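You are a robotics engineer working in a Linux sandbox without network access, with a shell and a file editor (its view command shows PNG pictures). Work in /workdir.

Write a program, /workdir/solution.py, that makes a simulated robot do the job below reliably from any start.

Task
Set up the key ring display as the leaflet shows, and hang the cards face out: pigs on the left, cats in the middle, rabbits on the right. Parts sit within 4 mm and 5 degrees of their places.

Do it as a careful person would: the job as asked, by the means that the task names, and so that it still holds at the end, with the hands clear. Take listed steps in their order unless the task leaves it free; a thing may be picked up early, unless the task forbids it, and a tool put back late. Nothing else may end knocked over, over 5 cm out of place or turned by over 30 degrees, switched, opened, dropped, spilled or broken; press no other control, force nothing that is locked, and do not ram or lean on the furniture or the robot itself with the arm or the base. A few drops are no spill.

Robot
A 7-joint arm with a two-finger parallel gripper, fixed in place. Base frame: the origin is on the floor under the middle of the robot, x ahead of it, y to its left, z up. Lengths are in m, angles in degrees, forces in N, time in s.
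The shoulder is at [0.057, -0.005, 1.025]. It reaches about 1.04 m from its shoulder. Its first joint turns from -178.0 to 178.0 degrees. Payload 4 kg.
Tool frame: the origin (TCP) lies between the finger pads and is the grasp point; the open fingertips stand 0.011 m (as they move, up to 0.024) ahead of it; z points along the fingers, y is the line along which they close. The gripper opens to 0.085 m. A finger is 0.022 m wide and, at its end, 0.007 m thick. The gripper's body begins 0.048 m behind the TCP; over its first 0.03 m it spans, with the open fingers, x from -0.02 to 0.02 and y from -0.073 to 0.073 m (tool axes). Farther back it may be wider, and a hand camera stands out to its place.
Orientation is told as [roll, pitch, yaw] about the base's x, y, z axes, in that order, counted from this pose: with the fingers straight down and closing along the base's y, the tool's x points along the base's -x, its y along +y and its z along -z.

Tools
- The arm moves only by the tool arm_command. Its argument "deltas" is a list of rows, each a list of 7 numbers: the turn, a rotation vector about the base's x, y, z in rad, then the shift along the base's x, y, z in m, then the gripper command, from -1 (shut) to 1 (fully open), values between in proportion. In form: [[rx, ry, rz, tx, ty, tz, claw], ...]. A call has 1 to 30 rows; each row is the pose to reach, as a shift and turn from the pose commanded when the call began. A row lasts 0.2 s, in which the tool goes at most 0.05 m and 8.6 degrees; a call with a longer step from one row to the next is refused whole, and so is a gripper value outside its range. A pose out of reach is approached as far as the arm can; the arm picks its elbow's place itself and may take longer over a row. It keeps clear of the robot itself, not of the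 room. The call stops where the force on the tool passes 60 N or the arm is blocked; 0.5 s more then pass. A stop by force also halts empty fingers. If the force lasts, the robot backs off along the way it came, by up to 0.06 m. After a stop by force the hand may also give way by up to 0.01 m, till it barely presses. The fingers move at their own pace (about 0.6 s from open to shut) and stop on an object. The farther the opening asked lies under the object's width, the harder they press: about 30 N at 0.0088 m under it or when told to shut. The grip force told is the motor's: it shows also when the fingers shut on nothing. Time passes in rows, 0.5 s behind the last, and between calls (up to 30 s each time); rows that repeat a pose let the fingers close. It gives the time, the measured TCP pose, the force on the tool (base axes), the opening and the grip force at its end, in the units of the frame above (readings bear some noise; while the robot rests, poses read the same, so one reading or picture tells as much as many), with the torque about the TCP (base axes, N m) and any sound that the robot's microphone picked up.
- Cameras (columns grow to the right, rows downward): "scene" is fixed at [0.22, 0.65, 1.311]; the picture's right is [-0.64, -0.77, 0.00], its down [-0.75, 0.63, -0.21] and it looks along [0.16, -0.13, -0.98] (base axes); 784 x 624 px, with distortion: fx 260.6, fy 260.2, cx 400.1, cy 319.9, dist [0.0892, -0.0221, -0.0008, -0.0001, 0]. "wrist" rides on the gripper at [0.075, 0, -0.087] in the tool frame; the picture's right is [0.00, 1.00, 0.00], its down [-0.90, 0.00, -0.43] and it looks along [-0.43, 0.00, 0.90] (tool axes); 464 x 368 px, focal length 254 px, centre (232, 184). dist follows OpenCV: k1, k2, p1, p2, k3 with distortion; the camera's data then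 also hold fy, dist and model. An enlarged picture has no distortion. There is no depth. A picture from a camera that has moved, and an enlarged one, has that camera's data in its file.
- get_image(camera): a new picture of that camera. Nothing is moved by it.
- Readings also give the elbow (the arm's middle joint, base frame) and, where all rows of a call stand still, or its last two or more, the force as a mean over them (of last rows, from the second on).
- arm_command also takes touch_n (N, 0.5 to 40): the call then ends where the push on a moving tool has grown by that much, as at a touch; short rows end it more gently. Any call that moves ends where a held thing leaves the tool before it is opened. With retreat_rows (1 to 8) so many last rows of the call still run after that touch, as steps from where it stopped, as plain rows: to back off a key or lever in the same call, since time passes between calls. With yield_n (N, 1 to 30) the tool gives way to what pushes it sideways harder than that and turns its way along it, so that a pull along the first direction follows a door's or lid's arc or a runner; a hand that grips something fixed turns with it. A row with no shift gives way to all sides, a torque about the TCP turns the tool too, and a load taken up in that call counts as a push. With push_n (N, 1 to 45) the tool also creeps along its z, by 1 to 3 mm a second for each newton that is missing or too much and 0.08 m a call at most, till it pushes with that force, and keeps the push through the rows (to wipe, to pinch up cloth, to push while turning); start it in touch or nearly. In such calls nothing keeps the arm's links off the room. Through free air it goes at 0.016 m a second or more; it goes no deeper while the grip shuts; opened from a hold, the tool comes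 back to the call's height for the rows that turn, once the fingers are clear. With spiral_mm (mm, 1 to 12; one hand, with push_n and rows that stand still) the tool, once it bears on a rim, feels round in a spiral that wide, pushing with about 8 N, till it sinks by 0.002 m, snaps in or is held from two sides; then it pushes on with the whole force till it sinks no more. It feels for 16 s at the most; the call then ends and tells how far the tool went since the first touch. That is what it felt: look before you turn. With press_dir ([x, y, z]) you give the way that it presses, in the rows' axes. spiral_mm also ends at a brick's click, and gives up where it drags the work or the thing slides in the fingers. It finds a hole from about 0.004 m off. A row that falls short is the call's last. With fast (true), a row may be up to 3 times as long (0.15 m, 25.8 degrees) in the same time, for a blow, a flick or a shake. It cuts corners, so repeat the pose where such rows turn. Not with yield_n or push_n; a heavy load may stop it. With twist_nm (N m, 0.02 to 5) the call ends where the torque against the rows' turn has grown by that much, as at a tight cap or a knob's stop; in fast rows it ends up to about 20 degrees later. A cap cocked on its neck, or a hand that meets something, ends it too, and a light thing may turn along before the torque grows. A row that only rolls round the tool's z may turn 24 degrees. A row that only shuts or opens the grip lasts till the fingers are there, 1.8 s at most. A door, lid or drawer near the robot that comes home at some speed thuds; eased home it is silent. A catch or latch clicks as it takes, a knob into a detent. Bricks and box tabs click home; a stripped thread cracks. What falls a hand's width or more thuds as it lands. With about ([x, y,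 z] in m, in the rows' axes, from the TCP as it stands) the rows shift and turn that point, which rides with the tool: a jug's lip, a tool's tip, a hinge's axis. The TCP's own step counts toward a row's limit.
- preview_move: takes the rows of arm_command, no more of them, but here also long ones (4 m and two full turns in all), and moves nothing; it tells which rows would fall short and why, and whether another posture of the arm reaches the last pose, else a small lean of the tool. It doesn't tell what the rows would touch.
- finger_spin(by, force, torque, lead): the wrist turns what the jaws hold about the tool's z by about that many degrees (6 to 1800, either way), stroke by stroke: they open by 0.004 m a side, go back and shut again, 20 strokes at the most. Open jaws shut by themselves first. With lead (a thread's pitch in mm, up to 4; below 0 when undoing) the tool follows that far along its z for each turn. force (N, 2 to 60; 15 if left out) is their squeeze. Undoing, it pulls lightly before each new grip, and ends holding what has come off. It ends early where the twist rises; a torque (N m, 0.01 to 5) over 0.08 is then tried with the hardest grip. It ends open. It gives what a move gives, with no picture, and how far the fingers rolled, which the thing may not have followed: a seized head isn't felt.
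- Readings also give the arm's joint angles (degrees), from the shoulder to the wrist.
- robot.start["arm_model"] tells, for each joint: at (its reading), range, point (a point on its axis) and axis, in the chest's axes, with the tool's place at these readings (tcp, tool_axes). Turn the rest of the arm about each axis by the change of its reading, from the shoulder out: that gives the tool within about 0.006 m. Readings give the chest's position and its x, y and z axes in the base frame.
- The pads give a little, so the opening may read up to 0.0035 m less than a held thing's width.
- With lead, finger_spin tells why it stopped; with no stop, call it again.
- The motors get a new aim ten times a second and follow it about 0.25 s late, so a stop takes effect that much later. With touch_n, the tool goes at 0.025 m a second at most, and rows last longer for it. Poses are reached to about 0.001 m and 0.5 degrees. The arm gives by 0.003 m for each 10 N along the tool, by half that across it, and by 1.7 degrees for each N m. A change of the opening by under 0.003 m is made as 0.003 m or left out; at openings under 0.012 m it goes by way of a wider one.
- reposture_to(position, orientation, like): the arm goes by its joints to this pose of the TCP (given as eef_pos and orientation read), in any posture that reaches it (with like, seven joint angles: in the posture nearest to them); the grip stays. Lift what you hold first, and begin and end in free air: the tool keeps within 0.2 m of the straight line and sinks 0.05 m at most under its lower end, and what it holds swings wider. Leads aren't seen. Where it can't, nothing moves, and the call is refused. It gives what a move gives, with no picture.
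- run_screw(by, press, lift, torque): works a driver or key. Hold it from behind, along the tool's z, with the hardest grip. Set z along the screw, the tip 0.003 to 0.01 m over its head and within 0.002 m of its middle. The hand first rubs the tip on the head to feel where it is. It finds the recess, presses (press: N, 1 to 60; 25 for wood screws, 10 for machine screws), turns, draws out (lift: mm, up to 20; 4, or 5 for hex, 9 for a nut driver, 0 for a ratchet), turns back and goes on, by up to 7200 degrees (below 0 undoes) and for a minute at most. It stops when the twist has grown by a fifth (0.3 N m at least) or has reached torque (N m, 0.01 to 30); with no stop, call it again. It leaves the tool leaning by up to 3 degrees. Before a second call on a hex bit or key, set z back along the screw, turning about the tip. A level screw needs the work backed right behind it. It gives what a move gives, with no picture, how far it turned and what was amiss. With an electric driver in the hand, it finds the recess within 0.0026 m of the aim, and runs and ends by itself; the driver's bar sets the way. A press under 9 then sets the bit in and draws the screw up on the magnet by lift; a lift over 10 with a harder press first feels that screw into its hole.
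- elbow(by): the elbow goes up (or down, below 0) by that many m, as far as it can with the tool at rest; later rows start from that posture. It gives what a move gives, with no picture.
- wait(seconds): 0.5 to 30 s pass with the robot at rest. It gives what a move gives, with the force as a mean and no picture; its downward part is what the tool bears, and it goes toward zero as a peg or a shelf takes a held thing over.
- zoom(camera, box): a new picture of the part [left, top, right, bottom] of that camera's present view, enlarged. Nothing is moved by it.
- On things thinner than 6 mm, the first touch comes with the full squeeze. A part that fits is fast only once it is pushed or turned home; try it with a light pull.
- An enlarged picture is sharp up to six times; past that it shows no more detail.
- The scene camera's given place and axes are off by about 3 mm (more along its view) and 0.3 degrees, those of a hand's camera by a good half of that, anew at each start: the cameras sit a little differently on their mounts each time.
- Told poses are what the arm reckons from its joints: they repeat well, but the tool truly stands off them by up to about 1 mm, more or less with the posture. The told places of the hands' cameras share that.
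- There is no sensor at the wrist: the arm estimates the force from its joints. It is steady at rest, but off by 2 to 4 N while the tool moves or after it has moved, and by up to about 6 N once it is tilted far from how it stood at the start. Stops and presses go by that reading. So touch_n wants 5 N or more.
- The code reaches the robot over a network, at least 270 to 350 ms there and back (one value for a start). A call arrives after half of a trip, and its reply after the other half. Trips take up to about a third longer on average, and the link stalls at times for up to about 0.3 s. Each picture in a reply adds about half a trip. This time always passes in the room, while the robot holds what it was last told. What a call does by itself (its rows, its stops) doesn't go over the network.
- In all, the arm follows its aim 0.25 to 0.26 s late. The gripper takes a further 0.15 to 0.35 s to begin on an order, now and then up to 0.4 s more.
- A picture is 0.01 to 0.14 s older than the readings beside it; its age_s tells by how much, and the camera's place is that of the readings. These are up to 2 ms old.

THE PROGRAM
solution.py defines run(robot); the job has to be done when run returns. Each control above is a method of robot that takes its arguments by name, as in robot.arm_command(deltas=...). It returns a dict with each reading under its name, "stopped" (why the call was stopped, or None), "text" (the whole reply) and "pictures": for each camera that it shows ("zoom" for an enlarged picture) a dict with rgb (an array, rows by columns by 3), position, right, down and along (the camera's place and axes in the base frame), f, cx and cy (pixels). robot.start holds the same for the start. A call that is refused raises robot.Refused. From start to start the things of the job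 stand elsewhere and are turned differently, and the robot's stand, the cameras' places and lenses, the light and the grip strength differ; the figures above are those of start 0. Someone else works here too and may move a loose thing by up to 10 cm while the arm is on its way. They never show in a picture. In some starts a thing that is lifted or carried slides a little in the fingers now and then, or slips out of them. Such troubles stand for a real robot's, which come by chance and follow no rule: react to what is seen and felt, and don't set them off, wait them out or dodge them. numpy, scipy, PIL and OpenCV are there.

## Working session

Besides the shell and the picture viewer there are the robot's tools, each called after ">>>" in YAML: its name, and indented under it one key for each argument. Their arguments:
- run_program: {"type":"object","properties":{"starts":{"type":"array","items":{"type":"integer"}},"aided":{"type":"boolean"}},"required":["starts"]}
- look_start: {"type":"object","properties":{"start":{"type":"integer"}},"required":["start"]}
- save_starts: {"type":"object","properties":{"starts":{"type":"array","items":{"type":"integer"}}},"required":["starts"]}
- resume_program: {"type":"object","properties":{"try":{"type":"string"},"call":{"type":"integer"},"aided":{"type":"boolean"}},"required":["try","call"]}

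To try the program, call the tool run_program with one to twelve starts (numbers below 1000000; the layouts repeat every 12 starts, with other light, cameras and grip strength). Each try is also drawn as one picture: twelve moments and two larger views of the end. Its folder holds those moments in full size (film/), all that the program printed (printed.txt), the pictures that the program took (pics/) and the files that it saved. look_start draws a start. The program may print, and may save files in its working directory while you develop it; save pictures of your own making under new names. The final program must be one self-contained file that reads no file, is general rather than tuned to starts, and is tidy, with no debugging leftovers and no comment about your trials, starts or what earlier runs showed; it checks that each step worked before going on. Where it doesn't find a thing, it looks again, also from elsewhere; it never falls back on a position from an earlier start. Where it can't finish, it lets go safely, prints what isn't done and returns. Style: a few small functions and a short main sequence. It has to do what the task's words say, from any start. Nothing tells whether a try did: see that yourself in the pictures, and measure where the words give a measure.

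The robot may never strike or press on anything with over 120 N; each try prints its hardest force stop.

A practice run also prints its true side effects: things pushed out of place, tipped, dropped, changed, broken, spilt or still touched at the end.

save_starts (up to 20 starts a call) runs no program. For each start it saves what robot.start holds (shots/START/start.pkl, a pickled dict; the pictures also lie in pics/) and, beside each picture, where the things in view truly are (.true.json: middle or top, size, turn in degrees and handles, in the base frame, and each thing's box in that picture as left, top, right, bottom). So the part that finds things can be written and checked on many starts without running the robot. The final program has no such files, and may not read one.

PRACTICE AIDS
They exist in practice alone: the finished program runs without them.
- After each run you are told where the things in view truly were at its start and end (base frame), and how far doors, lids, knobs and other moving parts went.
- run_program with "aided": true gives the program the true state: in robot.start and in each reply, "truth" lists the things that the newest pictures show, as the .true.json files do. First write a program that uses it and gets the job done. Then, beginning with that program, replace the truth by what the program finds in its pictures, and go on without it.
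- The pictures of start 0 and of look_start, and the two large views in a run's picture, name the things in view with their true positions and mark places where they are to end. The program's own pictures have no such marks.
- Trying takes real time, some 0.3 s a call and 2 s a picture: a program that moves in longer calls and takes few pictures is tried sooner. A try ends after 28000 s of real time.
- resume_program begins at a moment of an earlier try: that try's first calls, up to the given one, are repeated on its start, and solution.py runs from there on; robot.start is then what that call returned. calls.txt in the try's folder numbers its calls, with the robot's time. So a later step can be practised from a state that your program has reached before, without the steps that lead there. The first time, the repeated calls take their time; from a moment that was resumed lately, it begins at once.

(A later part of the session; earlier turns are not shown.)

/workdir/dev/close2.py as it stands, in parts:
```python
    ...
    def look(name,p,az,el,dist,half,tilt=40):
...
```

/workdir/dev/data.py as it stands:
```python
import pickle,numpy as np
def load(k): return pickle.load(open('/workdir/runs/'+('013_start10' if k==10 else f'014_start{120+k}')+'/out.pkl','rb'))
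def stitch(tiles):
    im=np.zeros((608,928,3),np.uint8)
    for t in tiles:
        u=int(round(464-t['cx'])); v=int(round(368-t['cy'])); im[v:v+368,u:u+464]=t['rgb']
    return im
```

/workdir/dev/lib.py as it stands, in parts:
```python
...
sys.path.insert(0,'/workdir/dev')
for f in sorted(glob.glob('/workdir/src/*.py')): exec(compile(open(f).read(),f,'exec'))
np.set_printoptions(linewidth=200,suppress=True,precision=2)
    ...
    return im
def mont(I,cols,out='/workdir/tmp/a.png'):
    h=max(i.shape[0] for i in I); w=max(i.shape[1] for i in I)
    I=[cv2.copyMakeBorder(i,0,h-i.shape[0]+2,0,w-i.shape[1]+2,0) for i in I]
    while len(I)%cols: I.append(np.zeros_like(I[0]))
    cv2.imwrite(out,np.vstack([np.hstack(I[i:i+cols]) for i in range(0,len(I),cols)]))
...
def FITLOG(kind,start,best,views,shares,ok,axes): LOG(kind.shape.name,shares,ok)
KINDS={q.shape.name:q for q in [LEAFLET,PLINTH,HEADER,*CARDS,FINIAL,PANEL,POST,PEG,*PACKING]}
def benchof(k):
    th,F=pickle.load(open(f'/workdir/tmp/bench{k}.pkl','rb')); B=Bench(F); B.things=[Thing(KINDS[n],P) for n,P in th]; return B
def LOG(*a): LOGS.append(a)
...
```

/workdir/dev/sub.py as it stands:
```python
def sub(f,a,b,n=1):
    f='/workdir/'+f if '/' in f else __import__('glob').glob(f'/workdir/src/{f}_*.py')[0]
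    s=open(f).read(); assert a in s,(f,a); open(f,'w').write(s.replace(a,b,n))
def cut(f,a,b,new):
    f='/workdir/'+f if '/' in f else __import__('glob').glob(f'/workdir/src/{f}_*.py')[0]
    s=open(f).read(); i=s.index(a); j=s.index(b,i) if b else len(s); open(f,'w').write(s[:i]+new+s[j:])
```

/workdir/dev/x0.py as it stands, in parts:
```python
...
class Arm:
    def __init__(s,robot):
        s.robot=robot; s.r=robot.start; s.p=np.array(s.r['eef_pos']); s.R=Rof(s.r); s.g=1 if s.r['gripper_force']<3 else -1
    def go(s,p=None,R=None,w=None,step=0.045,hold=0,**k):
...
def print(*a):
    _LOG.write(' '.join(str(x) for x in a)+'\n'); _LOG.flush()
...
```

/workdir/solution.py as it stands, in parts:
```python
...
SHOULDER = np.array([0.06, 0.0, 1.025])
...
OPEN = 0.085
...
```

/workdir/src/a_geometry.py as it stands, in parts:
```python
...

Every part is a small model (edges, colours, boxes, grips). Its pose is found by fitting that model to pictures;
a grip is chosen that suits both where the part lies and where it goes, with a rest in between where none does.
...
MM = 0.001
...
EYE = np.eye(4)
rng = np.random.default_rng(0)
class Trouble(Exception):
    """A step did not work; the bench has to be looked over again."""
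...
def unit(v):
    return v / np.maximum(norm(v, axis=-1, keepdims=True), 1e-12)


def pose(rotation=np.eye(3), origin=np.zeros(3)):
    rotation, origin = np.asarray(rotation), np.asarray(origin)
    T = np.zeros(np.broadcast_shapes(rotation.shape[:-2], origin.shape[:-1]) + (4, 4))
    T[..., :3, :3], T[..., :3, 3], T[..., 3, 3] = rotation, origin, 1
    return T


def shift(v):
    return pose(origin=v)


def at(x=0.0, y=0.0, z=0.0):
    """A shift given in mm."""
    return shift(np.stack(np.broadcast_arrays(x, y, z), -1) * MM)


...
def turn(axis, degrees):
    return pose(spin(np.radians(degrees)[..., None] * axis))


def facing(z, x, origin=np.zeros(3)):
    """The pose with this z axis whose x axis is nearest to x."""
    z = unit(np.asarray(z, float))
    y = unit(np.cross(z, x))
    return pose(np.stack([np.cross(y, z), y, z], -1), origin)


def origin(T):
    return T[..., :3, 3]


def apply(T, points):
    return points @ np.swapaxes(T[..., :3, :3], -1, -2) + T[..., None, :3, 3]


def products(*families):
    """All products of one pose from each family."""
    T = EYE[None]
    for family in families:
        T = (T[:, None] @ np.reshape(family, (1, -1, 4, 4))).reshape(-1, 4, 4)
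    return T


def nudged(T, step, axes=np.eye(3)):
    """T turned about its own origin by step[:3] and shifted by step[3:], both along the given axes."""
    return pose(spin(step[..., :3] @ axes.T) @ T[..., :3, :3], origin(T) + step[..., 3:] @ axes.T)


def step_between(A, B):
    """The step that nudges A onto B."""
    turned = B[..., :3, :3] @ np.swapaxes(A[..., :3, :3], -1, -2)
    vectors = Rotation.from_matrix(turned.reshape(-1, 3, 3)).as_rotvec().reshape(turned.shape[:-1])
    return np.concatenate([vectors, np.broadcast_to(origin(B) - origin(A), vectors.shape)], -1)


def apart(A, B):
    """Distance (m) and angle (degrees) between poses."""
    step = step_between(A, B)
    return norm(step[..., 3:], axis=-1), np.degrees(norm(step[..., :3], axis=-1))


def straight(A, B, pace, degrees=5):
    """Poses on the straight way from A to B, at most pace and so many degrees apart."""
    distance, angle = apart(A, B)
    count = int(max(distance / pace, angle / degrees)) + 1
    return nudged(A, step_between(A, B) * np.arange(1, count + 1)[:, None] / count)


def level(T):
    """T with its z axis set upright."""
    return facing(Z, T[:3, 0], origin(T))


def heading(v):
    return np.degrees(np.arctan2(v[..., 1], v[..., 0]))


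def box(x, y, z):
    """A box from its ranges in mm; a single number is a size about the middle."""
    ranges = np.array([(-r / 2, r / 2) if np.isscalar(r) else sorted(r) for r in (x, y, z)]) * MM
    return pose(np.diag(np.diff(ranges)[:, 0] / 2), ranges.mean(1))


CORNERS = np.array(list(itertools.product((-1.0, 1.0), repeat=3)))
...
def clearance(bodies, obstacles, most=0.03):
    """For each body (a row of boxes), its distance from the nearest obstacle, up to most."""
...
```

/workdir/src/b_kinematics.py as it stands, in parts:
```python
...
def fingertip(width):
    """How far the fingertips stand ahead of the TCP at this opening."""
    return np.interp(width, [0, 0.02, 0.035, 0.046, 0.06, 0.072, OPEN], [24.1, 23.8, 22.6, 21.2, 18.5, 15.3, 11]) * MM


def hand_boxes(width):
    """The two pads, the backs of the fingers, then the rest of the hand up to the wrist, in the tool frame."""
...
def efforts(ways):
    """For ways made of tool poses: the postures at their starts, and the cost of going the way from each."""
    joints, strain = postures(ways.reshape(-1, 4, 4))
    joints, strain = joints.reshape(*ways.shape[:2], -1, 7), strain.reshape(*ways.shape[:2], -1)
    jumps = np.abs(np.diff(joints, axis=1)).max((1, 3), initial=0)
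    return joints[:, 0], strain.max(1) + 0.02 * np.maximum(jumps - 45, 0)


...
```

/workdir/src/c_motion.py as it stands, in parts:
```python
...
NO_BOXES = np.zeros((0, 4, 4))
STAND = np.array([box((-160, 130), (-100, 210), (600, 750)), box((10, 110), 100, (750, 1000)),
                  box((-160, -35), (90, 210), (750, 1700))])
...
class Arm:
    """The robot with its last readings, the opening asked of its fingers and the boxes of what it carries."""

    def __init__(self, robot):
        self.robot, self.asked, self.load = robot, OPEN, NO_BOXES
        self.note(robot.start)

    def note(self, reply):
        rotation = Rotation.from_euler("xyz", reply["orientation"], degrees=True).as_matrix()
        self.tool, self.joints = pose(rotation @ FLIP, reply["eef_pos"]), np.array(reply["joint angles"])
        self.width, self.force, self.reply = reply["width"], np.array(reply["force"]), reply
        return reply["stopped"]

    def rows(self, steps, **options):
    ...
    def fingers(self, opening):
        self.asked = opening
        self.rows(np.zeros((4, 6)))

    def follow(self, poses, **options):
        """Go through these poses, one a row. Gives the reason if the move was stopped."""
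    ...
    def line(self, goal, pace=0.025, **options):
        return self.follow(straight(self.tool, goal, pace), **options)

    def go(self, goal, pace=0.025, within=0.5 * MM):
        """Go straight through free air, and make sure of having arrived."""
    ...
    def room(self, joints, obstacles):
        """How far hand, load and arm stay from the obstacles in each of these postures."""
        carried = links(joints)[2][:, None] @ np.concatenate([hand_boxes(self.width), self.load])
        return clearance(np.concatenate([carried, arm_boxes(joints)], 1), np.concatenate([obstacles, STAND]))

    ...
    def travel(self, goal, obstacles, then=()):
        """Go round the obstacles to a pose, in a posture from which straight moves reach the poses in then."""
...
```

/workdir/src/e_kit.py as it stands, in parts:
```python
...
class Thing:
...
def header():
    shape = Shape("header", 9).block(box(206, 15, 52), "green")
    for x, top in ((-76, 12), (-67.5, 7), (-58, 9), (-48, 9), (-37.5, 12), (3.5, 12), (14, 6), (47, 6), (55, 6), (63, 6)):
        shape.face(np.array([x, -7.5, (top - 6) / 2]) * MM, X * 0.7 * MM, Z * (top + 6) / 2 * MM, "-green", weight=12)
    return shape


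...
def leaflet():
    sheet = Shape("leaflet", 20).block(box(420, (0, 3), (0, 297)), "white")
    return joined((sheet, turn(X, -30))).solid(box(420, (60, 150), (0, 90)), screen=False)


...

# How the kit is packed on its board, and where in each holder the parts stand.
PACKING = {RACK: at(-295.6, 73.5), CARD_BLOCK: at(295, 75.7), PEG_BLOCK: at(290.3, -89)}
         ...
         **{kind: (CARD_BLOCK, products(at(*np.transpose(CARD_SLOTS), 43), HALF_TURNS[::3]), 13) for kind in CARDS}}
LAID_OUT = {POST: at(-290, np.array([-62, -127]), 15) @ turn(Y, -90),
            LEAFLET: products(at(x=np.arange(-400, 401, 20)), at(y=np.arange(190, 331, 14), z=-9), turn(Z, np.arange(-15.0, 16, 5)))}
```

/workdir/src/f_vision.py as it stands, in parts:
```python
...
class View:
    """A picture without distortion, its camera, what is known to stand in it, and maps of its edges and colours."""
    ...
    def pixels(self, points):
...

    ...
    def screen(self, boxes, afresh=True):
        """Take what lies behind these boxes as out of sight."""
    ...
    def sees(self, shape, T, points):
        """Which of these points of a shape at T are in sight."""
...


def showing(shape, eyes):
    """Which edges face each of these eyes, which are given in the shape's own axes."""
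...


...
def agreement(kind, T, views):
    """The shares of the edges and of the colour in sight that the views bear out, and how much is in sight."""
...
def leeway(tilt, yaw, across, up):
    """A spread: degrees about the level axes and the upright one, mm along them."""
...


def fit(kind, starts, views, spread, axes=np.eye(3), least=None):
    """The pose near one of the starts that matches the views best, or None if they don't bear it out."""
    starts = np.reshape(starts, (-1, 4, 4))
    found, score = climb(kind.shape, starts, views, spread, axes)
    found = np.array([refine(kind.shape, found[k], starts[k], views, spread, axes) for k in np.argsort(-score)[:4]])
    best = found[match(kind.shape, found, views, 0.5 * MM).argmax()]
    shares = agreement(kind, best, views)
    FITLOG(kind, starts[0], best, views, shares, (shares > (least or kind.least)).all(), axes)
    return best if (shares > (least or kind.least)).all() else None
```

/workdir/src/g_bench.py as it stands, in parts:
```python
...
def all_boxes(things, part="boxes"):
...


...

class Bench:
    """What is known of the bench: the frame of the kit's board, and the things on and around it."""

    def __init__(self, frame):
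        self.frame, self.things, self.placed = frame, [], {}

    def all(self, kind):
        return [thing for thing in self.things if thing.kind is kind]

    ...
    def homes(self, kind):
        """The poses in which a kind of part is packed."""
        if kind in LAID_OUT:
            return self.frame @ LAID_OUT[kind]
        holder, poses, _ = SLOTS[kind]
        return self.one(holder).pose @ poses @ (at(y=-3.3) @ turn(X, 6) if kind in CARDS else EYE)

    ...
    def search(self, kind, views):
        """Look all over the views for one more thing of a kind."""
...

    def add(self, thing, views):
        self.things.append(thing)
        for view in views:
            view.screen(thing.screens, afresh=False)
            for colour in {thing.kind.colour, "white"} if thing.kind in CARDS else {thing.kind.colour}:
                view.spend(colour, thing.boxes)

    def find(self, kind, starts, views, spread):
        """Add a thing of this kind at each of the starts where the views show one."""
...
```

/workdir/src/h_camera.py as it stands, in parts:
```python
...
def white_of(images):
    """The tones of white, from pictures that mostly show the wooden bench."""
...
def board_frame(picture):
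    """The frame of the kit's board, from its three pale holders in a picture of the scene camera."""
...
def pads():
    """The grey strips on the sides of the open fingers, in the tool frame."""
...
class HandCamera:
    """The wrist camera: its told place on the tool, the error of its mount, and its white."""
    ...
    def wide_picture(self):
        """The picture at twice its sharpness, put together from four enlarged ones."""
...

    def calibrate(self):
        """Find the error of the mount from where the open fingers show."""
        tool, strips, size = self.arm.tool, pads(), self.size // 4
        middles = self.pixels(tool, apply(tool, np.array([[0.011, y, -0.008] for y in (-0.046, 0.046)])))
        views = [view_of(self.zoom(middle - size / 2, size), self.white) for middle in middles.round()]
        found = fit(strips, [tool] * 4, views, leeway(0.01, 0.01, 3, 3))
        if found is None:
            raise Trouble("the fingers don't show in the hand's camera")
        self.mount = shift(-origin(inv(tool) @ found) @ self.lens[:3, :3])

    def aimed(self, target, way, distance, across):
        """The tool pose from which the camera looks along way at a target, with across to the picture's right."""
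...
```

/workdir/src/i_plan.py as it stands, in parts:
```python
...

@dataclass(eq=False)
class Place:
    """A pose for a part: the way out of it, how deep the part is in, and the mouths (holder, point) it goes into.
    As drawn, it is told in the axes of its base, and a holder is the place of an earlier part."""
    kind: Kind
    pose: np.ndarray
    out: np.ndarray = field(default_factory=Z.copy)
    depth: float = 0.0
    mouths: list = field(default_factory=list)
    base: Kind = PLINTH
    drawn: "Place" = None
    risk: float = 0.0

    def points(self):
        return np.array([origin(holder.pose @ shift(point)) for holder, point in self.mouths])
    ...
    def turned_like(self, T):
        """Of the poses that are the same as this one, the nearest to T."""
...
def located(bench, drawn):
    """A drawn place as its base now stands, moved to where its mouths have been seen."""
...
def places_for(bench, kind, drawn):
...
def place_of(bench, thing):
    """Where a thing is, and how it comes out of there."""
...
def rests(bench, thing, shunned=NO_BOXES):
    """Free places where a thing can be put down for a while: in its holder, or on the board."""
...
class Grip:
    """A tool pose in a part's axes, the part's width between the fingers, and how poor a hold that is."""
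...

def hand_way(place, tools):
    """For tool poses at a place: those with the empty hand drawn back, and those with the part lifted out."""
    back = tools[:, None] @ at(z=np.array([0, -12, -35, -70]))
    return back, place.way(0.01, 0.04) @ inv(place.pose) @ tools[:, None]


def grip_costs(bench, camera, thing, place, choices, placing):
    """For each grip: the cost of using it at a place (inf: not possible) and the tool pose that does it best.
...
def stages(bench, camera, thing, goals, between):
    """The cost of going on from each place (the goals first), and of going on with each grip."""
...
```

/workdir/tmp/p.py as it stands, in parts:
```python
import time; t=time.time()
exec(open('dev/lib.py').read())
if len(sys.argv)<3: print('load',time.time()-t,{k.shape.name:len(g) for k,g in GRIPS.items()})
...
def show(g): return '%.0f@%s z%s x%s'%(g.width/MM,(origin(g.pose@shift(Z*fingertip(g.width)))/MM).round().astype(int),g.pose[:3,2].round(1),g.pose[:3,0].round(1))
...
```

```bash
cd /workdir; cat > tmp/e1.py <<'E'
import sys; sys.path.insert(0,'dev')
from sub import *
cut('c','    """The robot with its last','    def note(','''    """The robot with its last readings, the opening asked of its fingers, and what it holds at which pose in the tool."""

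    def __init__(self, robot):
        self.robot, self.asked, self.held, self.hold = robot, OPEN, None, EYE
        self.note(robot.start)

    def take(self, thing):
        self.held, self.hold = thing, inv(self.tool) @ thing.pose

    def boxes(self):
        """The hand and what it holds, in the tool frame."""
        return np.concatenate([hand_boxes(self.width), self.hold @ self.held.kind.shape.boxes if self.held else NO_BOXES])

''')
sub('c','''        return reply["stopped"]
''','''        if self.held:
            self.held.pose = self.tool @ self.hold
        return reply["stopped"]
''')
sub('c','@ np.concatenate([hand_boxes(self.width), self.load])','@ self.boxes()')
sub('g','''        if kind in LAID_OUT:
            return self.frame @ LAID_OUT[kind]
''','''        if kind in LAID_OUT:
            return self.frame @ np.reshape(LAID_OUT[kind], (-1, 4, 4))
''')
sub('e','LAID_OUT = {POST:','LAID_OUT = {**PACKING, POST:')
sub('g','''    def add(self, thing, views):''','''    def missing(self):
        return [kind for kind in KINDS if len(self.all(kind)) < kind.count]

    def add(self, thing, views):''')
sub('e','# How the kit is packed','KINDS = [RACK, CARD_BLOCK, PEG_BLOCK, LEAFLET, PLINTH, HEADER, *CARDS, FINIAL, PANEL, POST, PEG]\n\n# How the kit is packed')
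sub('dev/lib.py','KINDS={q','NAMED={q'); sub('dev/lib.py','Thing(KINDS[n]','Thing(NAMED[n]')
sub('f','def fit(kind','''def slack(kind, mm):
    """The spread within which no corner of a thing on the bench moves by much more than so many mm."""
    angle = np.degrees(mm * MM / norm(kind.shape.edges[:, 0], axis=1).max())
    return leeway(angle, 1.5 * angle, mm, mm / 2)


def fit(kind''')
E
python tmp/e1.py
cat > src/j_look.py <<'E'
# ---------------------------------------------------------------- looking

UNKNOWN = np.array([box(1000, 500, (0, 110)), box(1300, (200, 450), (0, 280))])
DISPLAY_FRONT = products(at(x=np.arange(-120, 121, 60)), at(z=np.arange(0, 241, 60)), at(y=-50))


def corners_of(thing):
    return apply(thing.boxes, CORNERS).reshape(-1, 3)


def surface_of(thing, most=60):
    """Some points on a thing, and the normals times areas that go with them."""
    spots = thing.kind.shape.spots
    spots = spots[rng.permutation(len(spots))[:most]]
    return apply(thing.pose, spots[:, 0]), spots[:, 1] @ thing.pose[:3, :3].T


class Lookout:
    """Keeps what is known of the bench up to date, with the hand's camera."""

    def __init__(self, arm):
        self.arm, self.camera, self.surveys = arm, HandCamera(arm), 0
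        self.bench = Bench(board_frame(arm.robot.start["pictures"]["scene"]))

    def obstacles(self):
        return self.bench.obstacles(self.arm.held)

    def close_up(self, thing, points=None):
        return self.camera.close_up(corners_of(thing) if points is None else points, self.bench.boxes(thing, part="screens"))

    def refit(self, thing, views, spread, axes=np.eye(3), least=None, turns=EYE):
        """Set a thing's pose by these views. Gives how far it has moved, at its farthest corner."""
        before = corners_of(thing)
        for widened in (1, 3):
            found = fit(thing.kind, products(thing.pose, turns, [EYE] * widened), views, spread * widened, axes, least)
            if found is not None:
                thing.pose = found
                return norm(corners_of(thing) - before, axis=1).max()
        raise Trouble(f"the {thing.kind.shape.name} is not where it was thought to be")

    def best_view(self, tools, points, areas, least_room=0.015):
        """Of these tool poses the one from which a surface shows best, and how well it shows."""
        arm, screens = self.arm, self.bench.boxes(self.arm.held, part="screens")
        worth = -0.1 * efforts(tools[:, None])[1].min(1) - 0.3 * apart(tools, arm.tool)[0] - 0.001 * apart(tools, arm.tool)[1]
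        worth[clearance(tools[:, None] @ arm.boxes(), np.concatenate([self.obstacles(), STAND])) < least_room] = -np.inf
        carried = np.concatenate([hand_boxes(arm.width)[:7], arm.hold @ arm.held.kind.shape.screens if arm.held else NO_BOXES])
        sight = np.array([self.camera.sight(tool, points, areas, np.concatenate([screens, tool @ carried]))
                          if np.isfinite(value) else 0 for tool, value in zip(tools, worth)])
        best = (worth + sight / max(sight.max(), 0.01)).argmax()
        return tools[best], sight[best]

    def visit(self, points, areas, count=400):
        """Go to where a surface shows well. Gives whether there is such a place."""
        ways = unit(rng.normal(size=(count, 3)) * [1, 1, 0] - Z * rng.uniform(0.4, 2.5, (count, 1)))
        distances = np.maximum(1.3 * np.ptp(points, axis=0).max(), 0.17) + rng.uniform(0, 0.12, (count, 1))
        tools = self.camera.aimed(points.mean(0), ways, distances, rng.normal(size=(count, 3)))
        tool, sight = self.best_view(tools, points, areas, 0.03)
        if sight > 0.03:
            self.arm.travel(tool, self.obstacles())
        return sight > 0.03

    def inspect(self, thing, mm=3):
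        """Look closely at a thing from where it shows well."""
        if thing.kind is HEADER:
            return self.read(thing, mm)
        self.visit(*surface_of(thing))
        return self.refit(thing, [self.close_up(thing)], slack(thing.kind, mm))

    def read(self, header, mm):
        """Look at both faces of the header, to tell which way its text stands."""
        views = []
        for face in header.pose @ HALF_TURNS[::3]:
            points = origin(face @ products(at(x=np.arange(-100, 101, 25)), at(y=-7.5, z=np.array([-6, 12]))))
            if self.visit(points, np.tile(-face[:3, 1], (len(points), 1))):
                views.append(self.close_up(header))
        return self.refit(header, views, slack(HEADER, mm), turns=HALF_TURNS)

    def check_hold(self, mm):
        """See how the held thing sits in the fingers. Gives how far that has changed."""
        arm, thing = self.arm, self.arm.held
        wobble = HANDLING[thing.kind].wobble
        spread = np.concatenate([np.radians([wobble, 1.5 * mm, wobble]), np.array([mm, 0.4, mm]) * MM])
        moved = self.refit(thing, [self.close_up(thing)], spread, arm.tool[:3, :3], (thing.kind.least[0], 0.05, 0))
        arm.take(thing)
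        return moved

    def peek(self, holder, point, out, count=300):
        """Shift the hand till it has a good view of a mouth, and take that view."""
        across = facing(out, X + 0.3 * Y + 0.1 * Z, origin(holder.pose @ shift(point)))
        ring = origin(across @ SPINS[::2] @ at(x=13, z=1))
        steps = rng.normal(size=(count, 6)) * rng.uniform(0, 1, (count, 1)) * np.repeat([0.25, 0.06], 3)
        tools = nudged(self.arm.tool, steps)
        ways = nudged(self.arm.tool, steps[:, None] * np.array([[0.25], [0.5], [0.75]]))
        room = clearance((ways[:, :, None] @ self.arm.boxes()).reshape(count, -1, 4, 4), self.obstacles())
        tools = np.concatenate([[self.arm.tool], tools[room > 8 * MM]])
        self.arm.go(self.best_view(tools, ring, np.tile(out, (len(ring), 1)), 8 * MM)[0], within=3 * MM)
        return self.close_up(holder, apply(across, CORNERS * [0.04, 0.04, 0]))

    def check_mouths(self, place):
        """Look at the mouths of a place from near it, and move the place to where they are."""
        start = self.arm.tool
        for holder, point in place.mouths:
            views = [self.close_up(holder), self.peek(holder, point, place.out)]
            self.arm.go(start, within=3 * MM)
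            before = holder.pose
            self.refit(holder, views, slack(holder.kind, 1.5), least=(0.45, -1, -1))
            self.follow_display(holder, origin(holder.pose @ shift(point)) - origin(before @ shift(point)))
        if place.drawn:
            place.pose = located(self.bench, place.drawn).pose

    def follow_display(self, part, moved):
        """Where a part of the display has moved by more than its play, all of it has."""
        if part in self.bench.placed.values() and norm(moved[:2]) > 3 * MM:
            for other in set(self.bench.placed.values()) - {part}:
                other.pose = shift(moved * [1, 1, 0]) @ other.pose

    def stations(self):
        """Tool poses from which the bench shows; they differ each time but the first."""
        for middle in (380, 80, -250):
            a, b, yaw, tilt = rng.normal(size=(4, 40)) * np.array([[50], [60], [25], [8]]) * min(self.surveys, 1)
            eyes = self.bench.frame @ at(middle + a, b - 110, 480) @ turn(Z, 90 + yaw) @ turn(Y, tilt - 30) @ turn(X, 180)
            tools = eyes @ shift(-origin(self.camera.lens))
            yield tools[(efforts(tools[:, None])[1].min(1) > 2).argmin()]

    def survey(self):
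        """Take pictures of the whole bench, and of the display from its front."""
        arm, bench, pictures = self.arm, self.bench, []
        for tool in self.stations():
            arm.travel(tool, np.concatenate([self.obstacles(), bench.frame @ UNKNOWN]))
            pictures.append(self.camera.wide_picture())
        if self.camera.white is None:
            self.camera.calibrate(white_of([picture["rgb"] for picture in pictures]))
        if len(bench.placed) > 3:
            front = bench.placed[STEPS[0]].pose @ DISPLAY_FRONT
            if self.visit(origin(front), -front[:, :3, 1]):
                pictures.append(self.camera.wide_picture())
        self.surveys += 1
        return [self.camera.view(picture, NO_BOXES) for picture in pictures]

    def confirm(self, thing, views):
        """Whether a known thing is still about where it was; the display's parts get a second, closer look."""
        for view in views:
            view.screen(self.bench.boxes(thing, part="screens"))
        before = thing.pose
        try:
            if agreement(thing.kind, before, views)[2] > 0.02 and self.refit(thing, views, slack(thing.kind, 2)) < 4 * MM:
                thing.pose = before
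        except Trouble:
            try:
                return thing in self.bench.placed.values() and self.inspect(thing) < np.inf
            except Trouble:
                return False
        return True

    def take_stock(self, views):
        """Keep the things that are still there, and find the others: first where they belong, then anywhere."""
        bench = self.bench
        known, bench.things = [thing for thing in bench.things if thing is self.arm.held or self.confirm(thing, views)], []
        for view in views:
            view.screen(NO_BOXES)
        for thing in known:
            bench.add(thing, views)
        for kind in PACKING:
            bench.find(kind, bench.homes(kind), views, leeway(0.1, 1, 4, 2))
        bench.frame = frame_through([bench.one(kind).pose for kind in PACKING])
        for kind in (HEADER, PANEL, POST, PEG, *CARDS, FINIAL):
            bench.find(kind, bench.homes(kind), views, leeway(2 if kind in CARDS else 1, 1, 2, 1))
        for kind in bench.missing():
            if len(bench.placed) > 0 and kind in GRIPS:
                bench.find(kind, np.array([place.pose for place in places_for(bench, kind, STEPS)]), views, slack(kind, 3))
            for _ in range(kind.count + 1):
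                found = bench.search(kind, views) if kind in bench.missing() else None
                if found is not None:
                    bench.add(Thing(kind, found), views)

    def look_over(self):
        """Find all things on the bench, from more places if need be, and see which steps are done."""
        bench = self.bench
        for _ in range(3):
            self.take_stock(self.survey())
            if not bench.missing():
                break
        bench.placed = {STEPS[0]: bench.one(PLINTH)}
        for step in STEPS[1:]:
            there = [thing for thing in bench.all(step.kind) if thing is not self.arm.held and located(bench, step).has(thing)]
            bench.placed.update({step: thing for thing in there})


E
cat > src/k_handle.py <<'E'
# ---------------------------------------------------------------- handling

GOOD_ENOUGH = 5.0


class Handler:
    """Picks things up and puts them in their places."""

    def __init__(self, eyes):
        self.eyes, self.arm, self.camera, self.bench = eyes, eyes.arm, eyes.camera, eyes.bench
        self.width, self.misses = OPEN, {}

    def plan_pick(self, things, goals):
        """The thing, grip and tool pose with which one of the things gets to a goal best, or None."""
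        best = (np.inf, None)
        for with_rests in (False, True):
            for thing in things:
                costs, tools = grip_costs(self.bench, self.camera, thing, place_of(self.bench, thing), GRIPS[thing.kind], False)
                if np.isfinite(costs).any():
                    costs += stages(self.bench, self.camera, thing, goals, rests(self.bench, thing) if with_rests else [])[1]
                    k = costs.argmin()
                    best = min(best, (costs[k], (thing, GRIPS[thing.kind][k], tools[k])), key=lambda pair: pair[0])
            if best[0] < GOOD_ENOUGH:
                break
        return best[1]

    def plan_put(self, goals):
        """The best place to go on to with the held thing as it sits in the fingers, and the tool pose there."""
        thing, grip = self.arm.held, Grip(inv(self.arm.hold), self.width, 0)
        for with_rests in (False, True):
            between = rests(self.bench, thing) if with_rests else []
            costs, tools = zip(*[grip_costs(self.bench, self.camera, thing, place, [grip], True) for place in goals + between])
            costs = np.ravel(costs) + np.minimum(stages(self.bench, self.camera, thing, goals, between)[0], 50)
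            if costs.min() < GOOD_ENOUGH:
                break
        if np.isinf(costs.min()):
            raise Trouble(f"there is no place for the {thing.kind.shape.name} as it is held")
        return (goals + between)[costs.argmin()], tools[costs.argmin()][0]

    def pick(self, thing, grip, tool):
        """Take a thing and lift it out. Nothing is taken where a close look shows that the grip won't do."""
        arm, bench = self.arm, self.bench
        (back,), (lifted,) = hand_way(place_of(bench, thing), tool[None])
        arm.fingers(grip.width + PLAY)
        arm.travel(back[-1], bench.obstacles(), [tool, lifted[-1]])
        relative = inv(thing.pose) @ tool
        if self.eyes.refit(thing, [self.eyes.close_up(thing)], slack(thing.kind, 3)) > 8 * MM:
            return
        place, tool = place_of(bench, thing), thing.pose @ relative
        if np.isinf(grip_costs(bench, self.camera, thing, place, [grip], False)[0][0]):
            return
        tool = shift(-Z * min(self.misses.get(thing, 0), 3) * 0.6 * MM) @ tool
        arm.go(tool @ at(z=-28), within=0.3 * MM)
        if (arm.line(tool, 4 * MM, touch_n=8) and apart(arm.tool, tool)[0] > 3 * MM) or not self.grasp(thing, grip):
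            self.misses[thing] = self.misses.get(thing, 0) + 1
            self.withdraw()
            raise Trouble(f"the {thing.kind.shape.name} could not be taken")
        if arm.line(shift(place.out * (place.depth + 0.04)) @ arm.tool, 8 * MM):
            raise Trouble(f"the {thing.kind.shape.name} did not come out")
        self.eyes.check_hold(3)

    def grasp(self, thing, grip):
        """Close the fingers on a thing. Gives whether they hold it."""
        self.width = grip.width
        self.arm.fingers(grip.width - HANDLING[thing.kind].squeeze * MM)
        if -4 * MM < self.arm.width - grip.width < 2.5 * MM and self.arm.reply["gripper_force"] > 2:
            thing.pose = self.arm.tool @ inv(grip.pose)
            self.arm.take(thing)
        return self.arm.held is thing

    def withdraw(self):
        """Let go, and draw the hand back."""
        self.arm.held = None
        self.arm.fingers(self.width + PLAY)
        self.arm.line(self.arm.tool @ at(z=-70), 8 * MM)

    def tool_at(self, place, gap):
        """The tool pose with which the held thing is out of the mouth of a place by gap."""
        return shift((place.depth + gap) * place.out) @ place.turned_like(self.arm.held.pose) @ inv(self.arm.hold)

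    def insert(self, place, aside):
        """Bring the held thing into a place, feeling its way. Gives whether it got there."""
        arm, press = self.arm, HANDLING[place.kind].press * MM
        arm.go(shift(aside) @ self.tool_at(place, 8 * MM), within=MM)
        self.eyes.check_hold(1)
        arm.go(shift(aside) @ self.tool_at(place, 3 * MM), within=0.2 * MM)
        for gap, pace in ((-5 * MM, MM), (4 * MM - place.depth, 4 * MM), (-place.depth - press, MM)):
            if gap > -place.depth - press - 1e-6 and gap < -4 * MM or gap <= -place.depth - press + 1e-6:
                if arm.line(shift(aside) @ self.tool_at(place, gap), pace, touch_n=6):
                    break
        return (origin(arm.held.pose) - origin(place.pose)) @ place.out < 2.5 * MM

    def put(self, place, tool):
        """Set the held thing into a place. It stays in the hand where it has slid so that the way has to be planned anew."""
        arm, thing = self.arm, self.arm.held
        (back,), (lifted,) = hand_way(place, tool[None])
        arm.travel(lifted[-1], self.eyes.obstacles(), [tool, back[-1]])
        if self.eyes.check_hold(3) > 3 * MM:
            return
        for attempt in range(7):
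            if attempt % 3 == 0:
                self.eyes.check_mouths(place)
            aside = np.cross(place.out, rng.normal(size=3)) * 0.7 * MM * (attempt % 3 > 0)
            if self.insert(place, aside):
                break
            arm.line(self.tool_at(place, 0.04 if attempt % 3 == 2 else 8 * MM), 5 * MM)
        else:
            raise Trouble(f"the {thing.kind.shape.name} did not go in")
        self.withdraw()
        self.eyes.refit(thing, [self.eyes.close_up(thing)], slack(thing.kind, 2))
        if not place.has(thing):
            raise Trouble(f"the {thing.kind.shape.name} does not sit right")

    def bring(self, things, goals):
        """Take one of the things to one of the goals, by way of rests if need be. Gives the thing, or None if none
        can be gripped."""
        arm = self.arm
        if arm.held and arm.held not in things:
            self.park(arm.held)
        for _ in range(10):
            if arm.held:
                things, (place, tool) = [arm.held], self.plan_put(goals)
                self.put(place, tool)
                if place in goals and not arm.held:
                    return things[0]
            else:
                if things[0].kind is HEADER:
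                    self.eyes.inspect(things[0])
                plan = self.plan_pick(things, goals)
                if not plan:
                    return None
                self.pick(*plan)
        raise Trouble(f"the {things[0].kind.shape.name} does not get to its place")

    def park(self, thing, shunned=NO_BOXES):
        """Put a thing out of the way. Gives whether that could be done."""
        places = rests(self.bench, thing, shunned)
        return bool(places and self.bring([thing], places))

    def loose(self, kinds=GRIPS):
        return [thing for thing in self.bench.things if thing.kind in kinds and thing not in self.bench.placed.values()]

    def free(self, things):
        """Move away a loose neighbour that keeps the hand from these things."""
        middles = np.array([origin(thing.pose) for thing in things])
        zones = shift(middles) @ box(160, 160, 400)
        others = [other for other in self.loose() if other not in things and clearance(other.boxes[None], zones)[0] < 0]
        others.sort(key=lambda other: clearance(other.boxes[None], all_boxes(things), 0.1)[0])
        if not any(self.park(other, zones) for other in others):
            raise Trouble(f"the {things[0].kind.shape.name} can't be reached")

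    def carry_out(self, step):
        """Do one step of the leaflet."""
        for _ in range(4):
            things = self.loose([step.kind])
            if not things:
                raise Trouble(f"a {step.kind.shape.name} is not to be seen")
            done = self.bring(things, [located(self.bench, step)])
            if done:
                self.bench.placed[step] = done
                return
            self.free(things)
        raise Trouble(f"the {step.kind.shape.name} can't be reached")


E
cat > src/l_job.py <<'E'
# ---------------------------------------------------------------- setting the plinth

WALL = 14.4 * MM
WALL_GRIPS = products(at(np.array([-132.8, 132.8]), 12.5), facing(-Z, Y), HALF_TURNS[::3], shift(-Z * fingertip(WALL)))


def plinth_goal(bench):
    """Between the holders, facing the robot, where the hand gets at the display from the front and from above."""
    return bench.frame @ at(0, origin(inv(bench.frame) @ shift(SHOULDER))[1] / MM + 545, 15)


def drag_ways(bench, count=300):
    """Ways to slide the plinth to its goal, the best first: four poses each, and the loose things that are in the way."""
    plinth = bench.one(PLINTH)
    start = level(plinth.pose)
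    whole = step_between(start, plinth_goal(bench)) * [0, 0, 1, 1, 1, 0]
    knots = whole * np.sort(np.append(rng.uniform(0, 1, (count, 2)), [[0, 1]] * count, 1))[..., None]
    knots[:, 1:3] += rng.normal(size=(count, 2, 6)) * rng.uniform(0, 1, (count, 1, 1)) * [0, 0, 0.5, 0.06, 0.08, 0]
    ways = nudged(start, np.linspace(knots[:, :-1], knots[:, 1:], 20, axis=2).reshape(count, -1, 6))
    bodies, others = ways @ PLINTH.shape.boxes[0], [thing for thing in bench.things if thing is not plinth]
    room = np.array([clearance(bodies, thing.boxes) for thing in others]).T
    hit = room < np.array([min(0.012, clearance(bodies[:1, :1], thing.boxes)[0] - MM) for thing in others])
    cost = np.abs(np.diff(knots, axis=1)).sum(1) @ [0, 0, 0.3, 1, 1, 0] + 8 * (0.03 - np.maximum(room, 0.012)).sum(1)
    cost += hit @ [1 if thing.kind in GRIPS else 100 for thing in others]
    overhang = np.abs(origin(inv(bench.frame) @ ways)[..., 1])
    cost += 100 * (overhang.max(1) > np.maximum(overhang[:, 0] + MM, 0.14))
    return [(nudged(start, knots[k]), list(itertools.compress(others, hit[k]))) for k in np.argsort(cost) if cost[k] < 100]


def drag_plan(bench):
    """The best way for the plinth that the arm can follow: its poses, the grip, and what has to be cleared away first."""
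    for knots, in_the_way in drag_ways(bench)[:40]:
        way = np.concatenate([knots[:1]] + [straight(A, B, 8 * MM, 3) for A, B in zip(knots, knots[1:])])
        tools = way[None, ::3] @ WALL_GRIPS[:, None]
        room = clearance((tools[:, :, None] @ hand_boxes(WALL + 0.012)).reshape(len(tools), -1, 4, 4),
                         bench.boxes(bench.one(PLINTH), *in_the_way))
        cost = efforts(tools)[1].min(1) + np.where(room > 4 * MM, 30 * (0.03 - room), np.inf)
        if cost.min() < 3:
            return way, WALL_GRIPS[cost.argmin()], in_the_way
    raise Trouble("there is no way for the plinth")


def drag(hands, way, grip):
    """Slide the plinth along a way by the end wall of one of its sockets."""
    arm, eyes, plinth = hands.arm, hands.eyes, hands.bench.one(PLINTH)
    arm.fingers(WALL + 0.012)
    arm.travel(way[0] @ grip @ at(z=-70), eyes.obstacles(), way[::6] @ grip)
    eyes.refit(plinth, [eyes.close_up(plinth)], slack(PLINTH, 3))
    if apart(plinth.pose, way[0])[0] > 8 * MM:
        return
    tools = level(plinth.pose) @ inv(way[0]) @ way @ grip
    arm.go(tools[0] @ at(z=-25))
    hands.width = WALL + 5 * MM
    if not arm.line(tools[0], 4 * MM, touch_n=8) and hands.grasp(plinth, Grip(grip, WALL, 0)):
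        arm.follow(tools[1:], touch_n=20)
    hands.withdraw()
    eyes.inspect(plinth, 8)


def set_plinth(hands):
    """Slide the bare plinth to where the display is to stand."""
    bench = hands.bench
    if hands.arm.held:
        hands.park(hands.arm.held)
    for _ in range(8):
        distance, angle = apart(level(bench.one(PLINTH).pose), plinth_goal(bench))
        if distance < 0.012 and angle < 4:
            return
        way, grip, in_the_way = drag_plan(bench)
        zone = np.concatenate([way[::4] @ box(310, 145, 60), [way[-1] @ box(330, (-150, 80), 60)]])
        if not in_the_way:
            drag(hands, way, grip)
        elif not any(hands.park(thing, zone) for thing in in_the_way):
            raise Trouble("the plinth's way can't be cleared")
    raise Trouble("the plinth does not get to its place")


# ---------------------------------------------------------------- the job

def back_off(hands):
    """After a trouble: see whether the hand still holds something, and take it into free air."""
    arm, obstacles = hands.arm, hands.eyes.obstacles()
    if arm.held and (arm.width < hands.width - 4 * MM or arm.reply["gripper_force"] < 1):
        hands.bench.things.remove(arm.held)
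        arm.held = None
    ways = unit(np.array([Z, -arm.tool[:3, 2], Z - arm.tool[:3, 2], *(rng.normal(size=(30, 3)) + Z)]))
    tools = shift(ways[:, None] * np.array([[0.01], [0.03], [0.06]])) @ arm.tool
    room = clearance(tools.reshape(-1, 1, 4, 4) @ arm.boxes(), obstacles).reshape(len(ways), -1)
    if clearance(arm.tool @ arm.boxes()[None], obstacles)[0] < 0.015:
        arm.line(tools[room.sum(1).argmax(), -1], 4 * MM, touch_n=15)


def undone(bench):
    return [step for step in STEPS if step not in bench.placed]


def run(robot):
    hands = Handler(Lookout(Arm(robot)))
    for _ in range(25):
        try:
            hands.eyes.look_over()
            if not undone(hands.bench):
                print("The display is set up.")
                return
            if len(hands.bench.placed) == 1:
                set_plinth(hands)
            for step in undone(hands.bench):
                hands.carry_out(step)
        except Trouble as trouble:
            print("Trouble:", trouble)
            back_off(hands)
    print("Not done:", ", ".join(step.kind.shape.name for step in undone(hands.bench)))
E
cat > tmp/e1.py <<'E'
import sys; sys.path.insert(0,'dev')
from sub import *
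sub('h','''    def calibrate(self):
        """Find the error of the mount from where the open fingers show."""''','''    def calibrate(self, white):
        """Note the white, and find the error of the mount from where the open fingers show."""''')
sub('h','middle - size / 2, size), self.white)','middle - size / 2, size), white)')
sub('h','        self.mount = shift(-origin(inv(tool) @ found) @ self.lens[:3, :3])','        self.white, self.mount = white, shift(-origin(inv(tool) @ found) @ self.lens[:3, :3])')
sub('g','class Bench:','''def frame_through(poses):
    """The frame of the board, from the poses of its holders."""
    seen, packed = origin(np.array(poses)), origin(np.array(list(PACKING.values())))
    twist = turn(Z, heading(seen[1:].mean(0) - seen[0]) - heading(packed[1:].mean(0) - packed[0]))
    return shift(seen.mean(0)) @ twist @ shift(-packed.mean(0))


class Bench:''')
sub('i','def hand_way','''@dataclass
class Handling:
    """How many mm under its width a thing is gripped and past its seat it is pressed, and by how many degrees it
    may sit askew between the pads."""
    squeeze: float = 9
    press: float = 1.5
    wobble: float = 0.3


HANDLING = {PLINTH: Handling(), POST: Handling(), PANEL: Handling(), HEADER: Handling(), FINIAL: Handling(6, 1.5, 3),
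            PEG: Handling(9, 3, 1), **{kind: Handling(5, 0.3, 3) for kind in CARDS}}


def hand_way''')
cut('k','        for gap, pace in ((-5','        return (origin(arm.held','''        legs = [(-5 * MM, MM), (4 * MM - place.depth, 4 * MM)] * (place.depth > 0.01) + [(-place.depth - press, MM)]
        any(arm.line(shift(aside) @ self.tool_at(place, gap), pace, touch_n=6) for gap, pace in legs)
''')
E
python tmp/e1.py; python - <<'E'
import json,glob
print(open(sorted(glob.glob('/workdir/shots/*/pics/*wrist*.true.json')+glob.glob('/workdir/start0/pics/*true*'))[0]).read()[:1500])
E
cat runs/017_start2/calls.txt | head -20; ls runs/017_start2 runs/017_start2/pics | head -30
```

```text
{"time_s": 0.0, "things": [{"name": "display plinth", "centre": [0.401, 0.472, 0.764], "size": [0.28, 0.115, 0.03], "yaw": -133.0, "tilt": 0, "foot_top_z": [0.749, 0.779], "box": [428, 5, 464, 92]}, {"name": "grooved post", "centre": [0.021, 0.632, 0.764], "size": [0.03, 0.03, 0.222], "yaw": -1.0, "tilt": 90, "foot_top_z": [0.749, 0.779]}, {"name": "grooved post", "centre": [0.066, 0.679, 0.764], "size": [0.03, 0.03, 0.222], "yaw": -1.0, "tilt": 90, "foot_top_z": [0.749, 0.779]}, {"name": "peg panel", "centre": [0.193, 0.821, 0.797], "size": [0.206, 0.015, 0.084], "yaw": -43.0, "tilt": 0, "foot_top_z": [0.755, 0.839]}, {"name": "dark wooden peg", "centre": [0.428, 0.336, 0.78], "size": [0.008, 0.008, 0.05], "yaw": -43.0, "tilt": 0, "foot_top_z": [0.755, 0.805], "box": [419, 100, 444, 110]}, {"name": "pig key ring card", "centre": [0.608, 0.504, 0.754], "size": [0.046, 0.015, 0.076], "yaw": -9.0, "tilt": 97, "foot_top_z": [0.74, 0.768], "box": [450, 202, 464, 219]}, {"name": "dark wooden peg", "centre": [0.468, 0.299, 0.78], "size": [0.008, 0.008, 0.05], "yaw": -43.0, "tilt": 0, "foot_top_z":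 [0.755, 0.805], "box": [384, 129, 405, 142]}, {"name": "cat key ring card", "centre": [0.704, 0.333, 0.761], "size": [0.046, 0.015, 0.076], "yaw": -110.0, "tilt": 71, "foot_top_z": [0.738, 0.783], "box": [370, 244, 396, 263]}, {"name": "dark wooden peg", "centre": [0.508, 0.261, 0.78], "size": [0.008, 0.008, 0.05], "yaw": -43.0, "tilt": 0, "foot_top_z": [0.755, 0.805], "box": [352, 156, 3
1 3.1 s reposture_to
2 7.0 s reposture_to
3 7.2 s zoom
4 8.6 s reposture_to
5 8.8 s zoom
6 10.2 s reposture_to
7 10.4 s zoom
8 12.7 s reposture_to
9 13.0 s zoom
10 16.8 s reposture_to
11 17.1 s zoom
runs/017_start2:
calls.txt
film
film.png
log.txt
out.pkl
pics
printed.txt
solution.py

runs/017_start2/pics:
000_scene.json
000_scene.png
000_wrist.json
000_wrist.png
004_zoom.json
004_zoom.png
006_zoom.json
006_zoom.png
008_zoom.json
008_zoom.png
011_zoom.json
011_zoom.png
013_zoom.json
013_zoom.png
```

```bash
cd /workdir; cat > dev/hooks.py <<'E'

# ======== dev hooks
import os, pickle, time, traceback, sys
np.set_printoptions(linewidth=250, suppress=True, precision=2)
NAMED = {q.shape.name: q for q in KINDS}
class DEV: calls = 0; t0 = time.time(); depth = 0; nfit = 0; hands = None; log = None; troubles = 0; t = 0
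class Halt(BaseException): pass
def LOG(*a): print('%4d %4.0f ' % (DEV.calls, time.time() - DEV.t0) + ' ' * DEV.depth + ' '.join(map(str, a)), file=DEV.log, flush=True)
def bf(T):
    L = inv(DEV.hands.bench.frame) @ T if DEV.hands else T
    return '%s x%s z%s' % ((origin(L) / MM).round(1), L[:3, 0], L[:3, 2])
def overlay(v, s, T):
    im = np.ascontiguousarray(np.uint8(np.clip(v.rgb, 0, 255))[..., ::-1])
    m = apply(T, s.edges[:, 0]); e = s.edges[:, 1] @ T[:3, :3].T; e = unit(e) * np.minimum(norm(e, axis=1), 0.006)[:, None]
    ok = showing(s, apply(inv(T), v.eye[None]))[0] & v.sees(s, T, s.edges[:, 0])
    for a, b in zip(v.pixels(m - e / 4)[ok], v.pixels(m + e / 4)[ok]):
        if abs(a).max() < 5000: cv2.line(im, tuple(np.int32(a * 16)), tuple(np.int32(b * 16)), (255, 0, 0) if 'blue' not in s.name else (0, 0, 255), 1, cv2.LINE_AA, 4)
    return im
def FITLOG(kind, start, best, views, shares, ok, axes):
    if views and views[0].size[0] > 500 and ok: return
    DEV.nfit += 1; d = (step_between(start, best).reshape(2, 3) @ axes)
    LOG('fit#%d' % DEV.nfit, kind.shape.name, 'ok' if ok else 'FAIL', shares, 'deg', np.degrees(d[0]).round(1), 'mm', (d[1] / MM).round(1))
    if views and views[0].size[0] < 500:
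        cv2.imwrite('fits/%d.jpg' % DEV.nfit, np.hstack([overlay(v, kind.shape, best) for v in views]))
        pickle.dump((kind.shape.name, start, best, axes, [(cv2.imencode('.png', v.raw)[1], v.camera, v.f, v.centre, v.white, v.scr) for v in views]), open('fits/%d.pkl' % DEV.nfit, 'wb'))
_vi, _vs = View.__init__, View.screen
def vi(self, rgb, camera, f, centre, white): _vi(self, rgb, camera, f, centre, white); self.raw, self.white = np.uint8(rgb), white
def vs(self, boxes, afresh=True): self.scr = boxes if afresh else np.concatenate([self.scr, boxes]); _vs(self, boxes, afresh)
View.__init__, View.screen = vi, vs
class Proxy:
    def __init__(self, robot): self.r, self.start, self.Refused = robot, robot.start, robot.Refused
    def __getattr__(self, name):
        def call(**k):
            DEV.calls += 1
            try: r = getattr(self.r, name)(**k)
            except self.Refused as e: LOG('REFUSED', name, str(e)[:150]); raise
            if r.get('stopped') or 'touch_n' in k or 'thud' in r['text']:
                LOG(name, len(k.get('deltas', [])), 'F', np.round(r['force'], 1), 'w%.1f' % (r['width'] / MM), 'STOP ' + str(r['stopped'])[:90] if r.get('stopped') else '', 'THUD' * ('thud' in r['text']))
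            DEV.t = r.get('t', DEV.t)
            if time.time() - DEV.t0 > CFG.get('limit', 3000): raise Halt('time')
            return r
        return call
def save(tag):
    h = DEV.hands; b = h.bench; ix = b.things.index
    st = dict(things=[(t.kind.shape.name, t.pose) for t in b.things], placed={STEPS.index(s): ix(t) for s, t in b.placed.items() if t in b.things}, frame=b.frame,
              cam={k: v for k, v in vars(h.camera).items() if k != 'arm'}, held=ix(h.arm.held) if h.arm.held else None, hold=h.arm.hold, asked=h.arm.asked, width=h.width, tag=tag,
              joints=h.arm.joints, tool=h.arm.tool, armwidth=h.arm.width)
    pickle.dump(st, open('state/%d.pkl' % DEV.calls, 'wb'))
def restore(st, arm):
    e = Lookout.__new__(Lookout); e.arm, e.surveys = arm, 1; e.camera = HandCamera.__new__(HandCamera); vars(e.camera).update(st['cam'], arm=arm)
    e.bench = b = Bench(st['frame']); b.things = [Thing(NAMED[n], P) for n, P in st['things']]; b.placed = {STEPS[s]: b.things[t] for s, t in st['placed'].items()}
    arm.asked, arm.hold, arm.held = st['asked'], st['hold'], None if st['held'] is None else b.things[st['held']]
    return e
def brief(a):
    if isinstance(a, Thing): return a.kind.shape.name + bf(a.pose)
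    if isinstance(a, Place): return ('step%d ' % STEPS.index(a.drawn or a) if (a.drawn or a) in STEPS else 'slot ' if a.mouths else 'rest ') + a.kind.shape.name + (bf(a.pose) if a not in STEPS else '')
    if isinstance(a, Grip): return 'grip%.0f@%s z%s x%s' % (a.width / MM, (origin(a.pose @ shift(Z * fingertip(a.width))) / MM).round().astype(int), a.pose[:3, 2].round(1), a.pose[:3, 0].round(1))
    if isinstance(a, np.ndarray) and a.shape == (3,): return str((a / MM).round(1))
    return ''
def traced(owner, name, saves=False, result=False):
    f = getattr(owner, name) if owner else globals()[name]
    def g(*a, **k):
        if saves: save(name)
        if name == 'carry_out' and STEPS.index(a[1]) > CFG.get('last', 99): raise Halt('last step')
        if not result: LOG(name, *map(brief, a))
        DEV.depth += 1
        try: r = f(*a, **k)
        finally: DEV.depth -= 1
        if result: LOG(name, *map(brief, a), '->', r, 'w%.1f g%.0f' % (DEV.hands.arm.width / MM, DEV.hands.arm.reply['gripper_force']) if name == 'grasp' else '')
        return r
    setattr(owner, name, g) if owner else globals().update({name: g})
for n in ('carry_out', 'put', 'pick'): traced(Handler, n, True)
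for n in ('park', 'free'): traced(Handler, n)
for n in ('grasp', 'insert'): traced(Handler, n, result=True)
for n in ('inspect', 'check_mouths'): traced(Lookout, n)
traced(None, 'set_plinth', True); traced(None, 'drag')
_lo, _hi, _li, _bo, _run = Lookout.look_over, Handler.__init__, Lookout.__init__, back_off, run
def lo(self):
    if CFG.pop('skip', 0): return
    LOG('look_over'); _lo(self); save('looked'); LOG('missing', [k.shape.name for k in self.bench.missing()], 'undone', [STEPS.index(s) for s in undone(self.bench)])
def hi(self, *a):
    _hi(self, *a); DEV.hands = self
    if 'state' in CFG: self.width = CFG['st']['width']
def li(self, arm):
    if 'state' in CFG: CFG['st'] = pickle.load(open(CFG['state'], 'rb')); vars(self).update(vars(restore(CFG['st'], arm)))
    else: _li(self, arm)
def back_off(*a):
    LOG('TROUBLE', repr(sys.exc_info()[1]), [f.name for f in traceback.extract_tb(sys.exc_info()[2]) if f.name != 'g'][1:]); DEV.troubles += 1; save('trouble')
    if DEV.troubles > CFG.get('troubles', 99): raise Halt('troubles')
    _bo(*a)
Lookout.look_over, Handler.__init__, Lookout.__init__ = lo, hi, li
def run(robot):
    DEV.log = open('log.txt', 'w'); os.makedirs('fits', exist_ok=True); os.makedirs('state', exist_ok=True); DEV.t0 = time.time(); DEV.calls = CFG.get('call', 0)
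    try: _run(Proxy(robot))
    except Halt as e: print('halt', e)
    except Exception: LOG(traceback.format_exc()); print(traceback.format_exc()[-300:])
    LOG('END t', DEV.t); print('calls', DEV.calls, 'real', round(time.time() - DEV.t0), 'troubles', DEV.troubles)
E
cat > dev/build.py <<'E'
"""python dev/build.py [final] [key=value ..]   from=RUNDIR:CALL resumes"""
import sys,glob,re
src=''.join(open(f).read() for f in sorted(glob.glob('/workdir/src/*.py')))
if 'final' in sys.argv: src=re.sub(r'\n *FITLOG\(.*','',src)
else:
    cfg={a.split('=')[0]:a.split('=')[1] for a in sys.argv[1:]}; cfg={k:int(v) if v.lstrip('-').isdigit() else v for k,v in cfg.items()}
    if 'from' in cfg:
        r,c=cfg.pop('from').split(':'); cfg.update(state=glob.glob(f'/workdir/runs/{r}*/state/{c}.pkl')[0],call=int(c)); cfg.setdefault('skip',1)
    src+='\nCFG = %r\n'%cfg+open('/workdir/dev/hooks.py').read()
compile(src,'solution.py','exec'); open('/workdir/solution.py','w').write(src)
E
cat > dev/fm.py <<'E'
"""python dev/fm.py RUN n n n .. -> tmp/a.png montage of fit overlays"""
import sys,glob,cv2,numpy as np
d=glob.glob(f'/workdir/runs/{sys.argv[1]}*')[0]; I=[]
k=float(sys.argv[2][1:]) if sys.argv[2][0]=='x' else 0.75
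for n in sys.argv[2:]:
    if n[0]=='x': continue
    im=cv2.imread(f'{d}/fits/{n}.jpg')
    for u in range(0,im.shape[1],464):
        t=cv2.resize(im[:,u:u+464],None,fx=k,fy=k,interpolation=cv2.INTER_AREA); cv2.putText(t,n,(3,14),0,0.5,(0,0,255),2); I.append(t)
c=min(len(I),int(1400//I[0].shape[1])); r=-(-len(I)//c); c=-(-len(I)//r)
while len(I)%c: I.append(np.zeros_like(I[0]))
cv2.imwrite('/workdir/tmp/a.png',np.vstack([np.hstack(I[i:i+c]) for i in range(0,len(I),c)]))
E
python dev/build.py troubles=0 last=4
```

```text
(no output)
```

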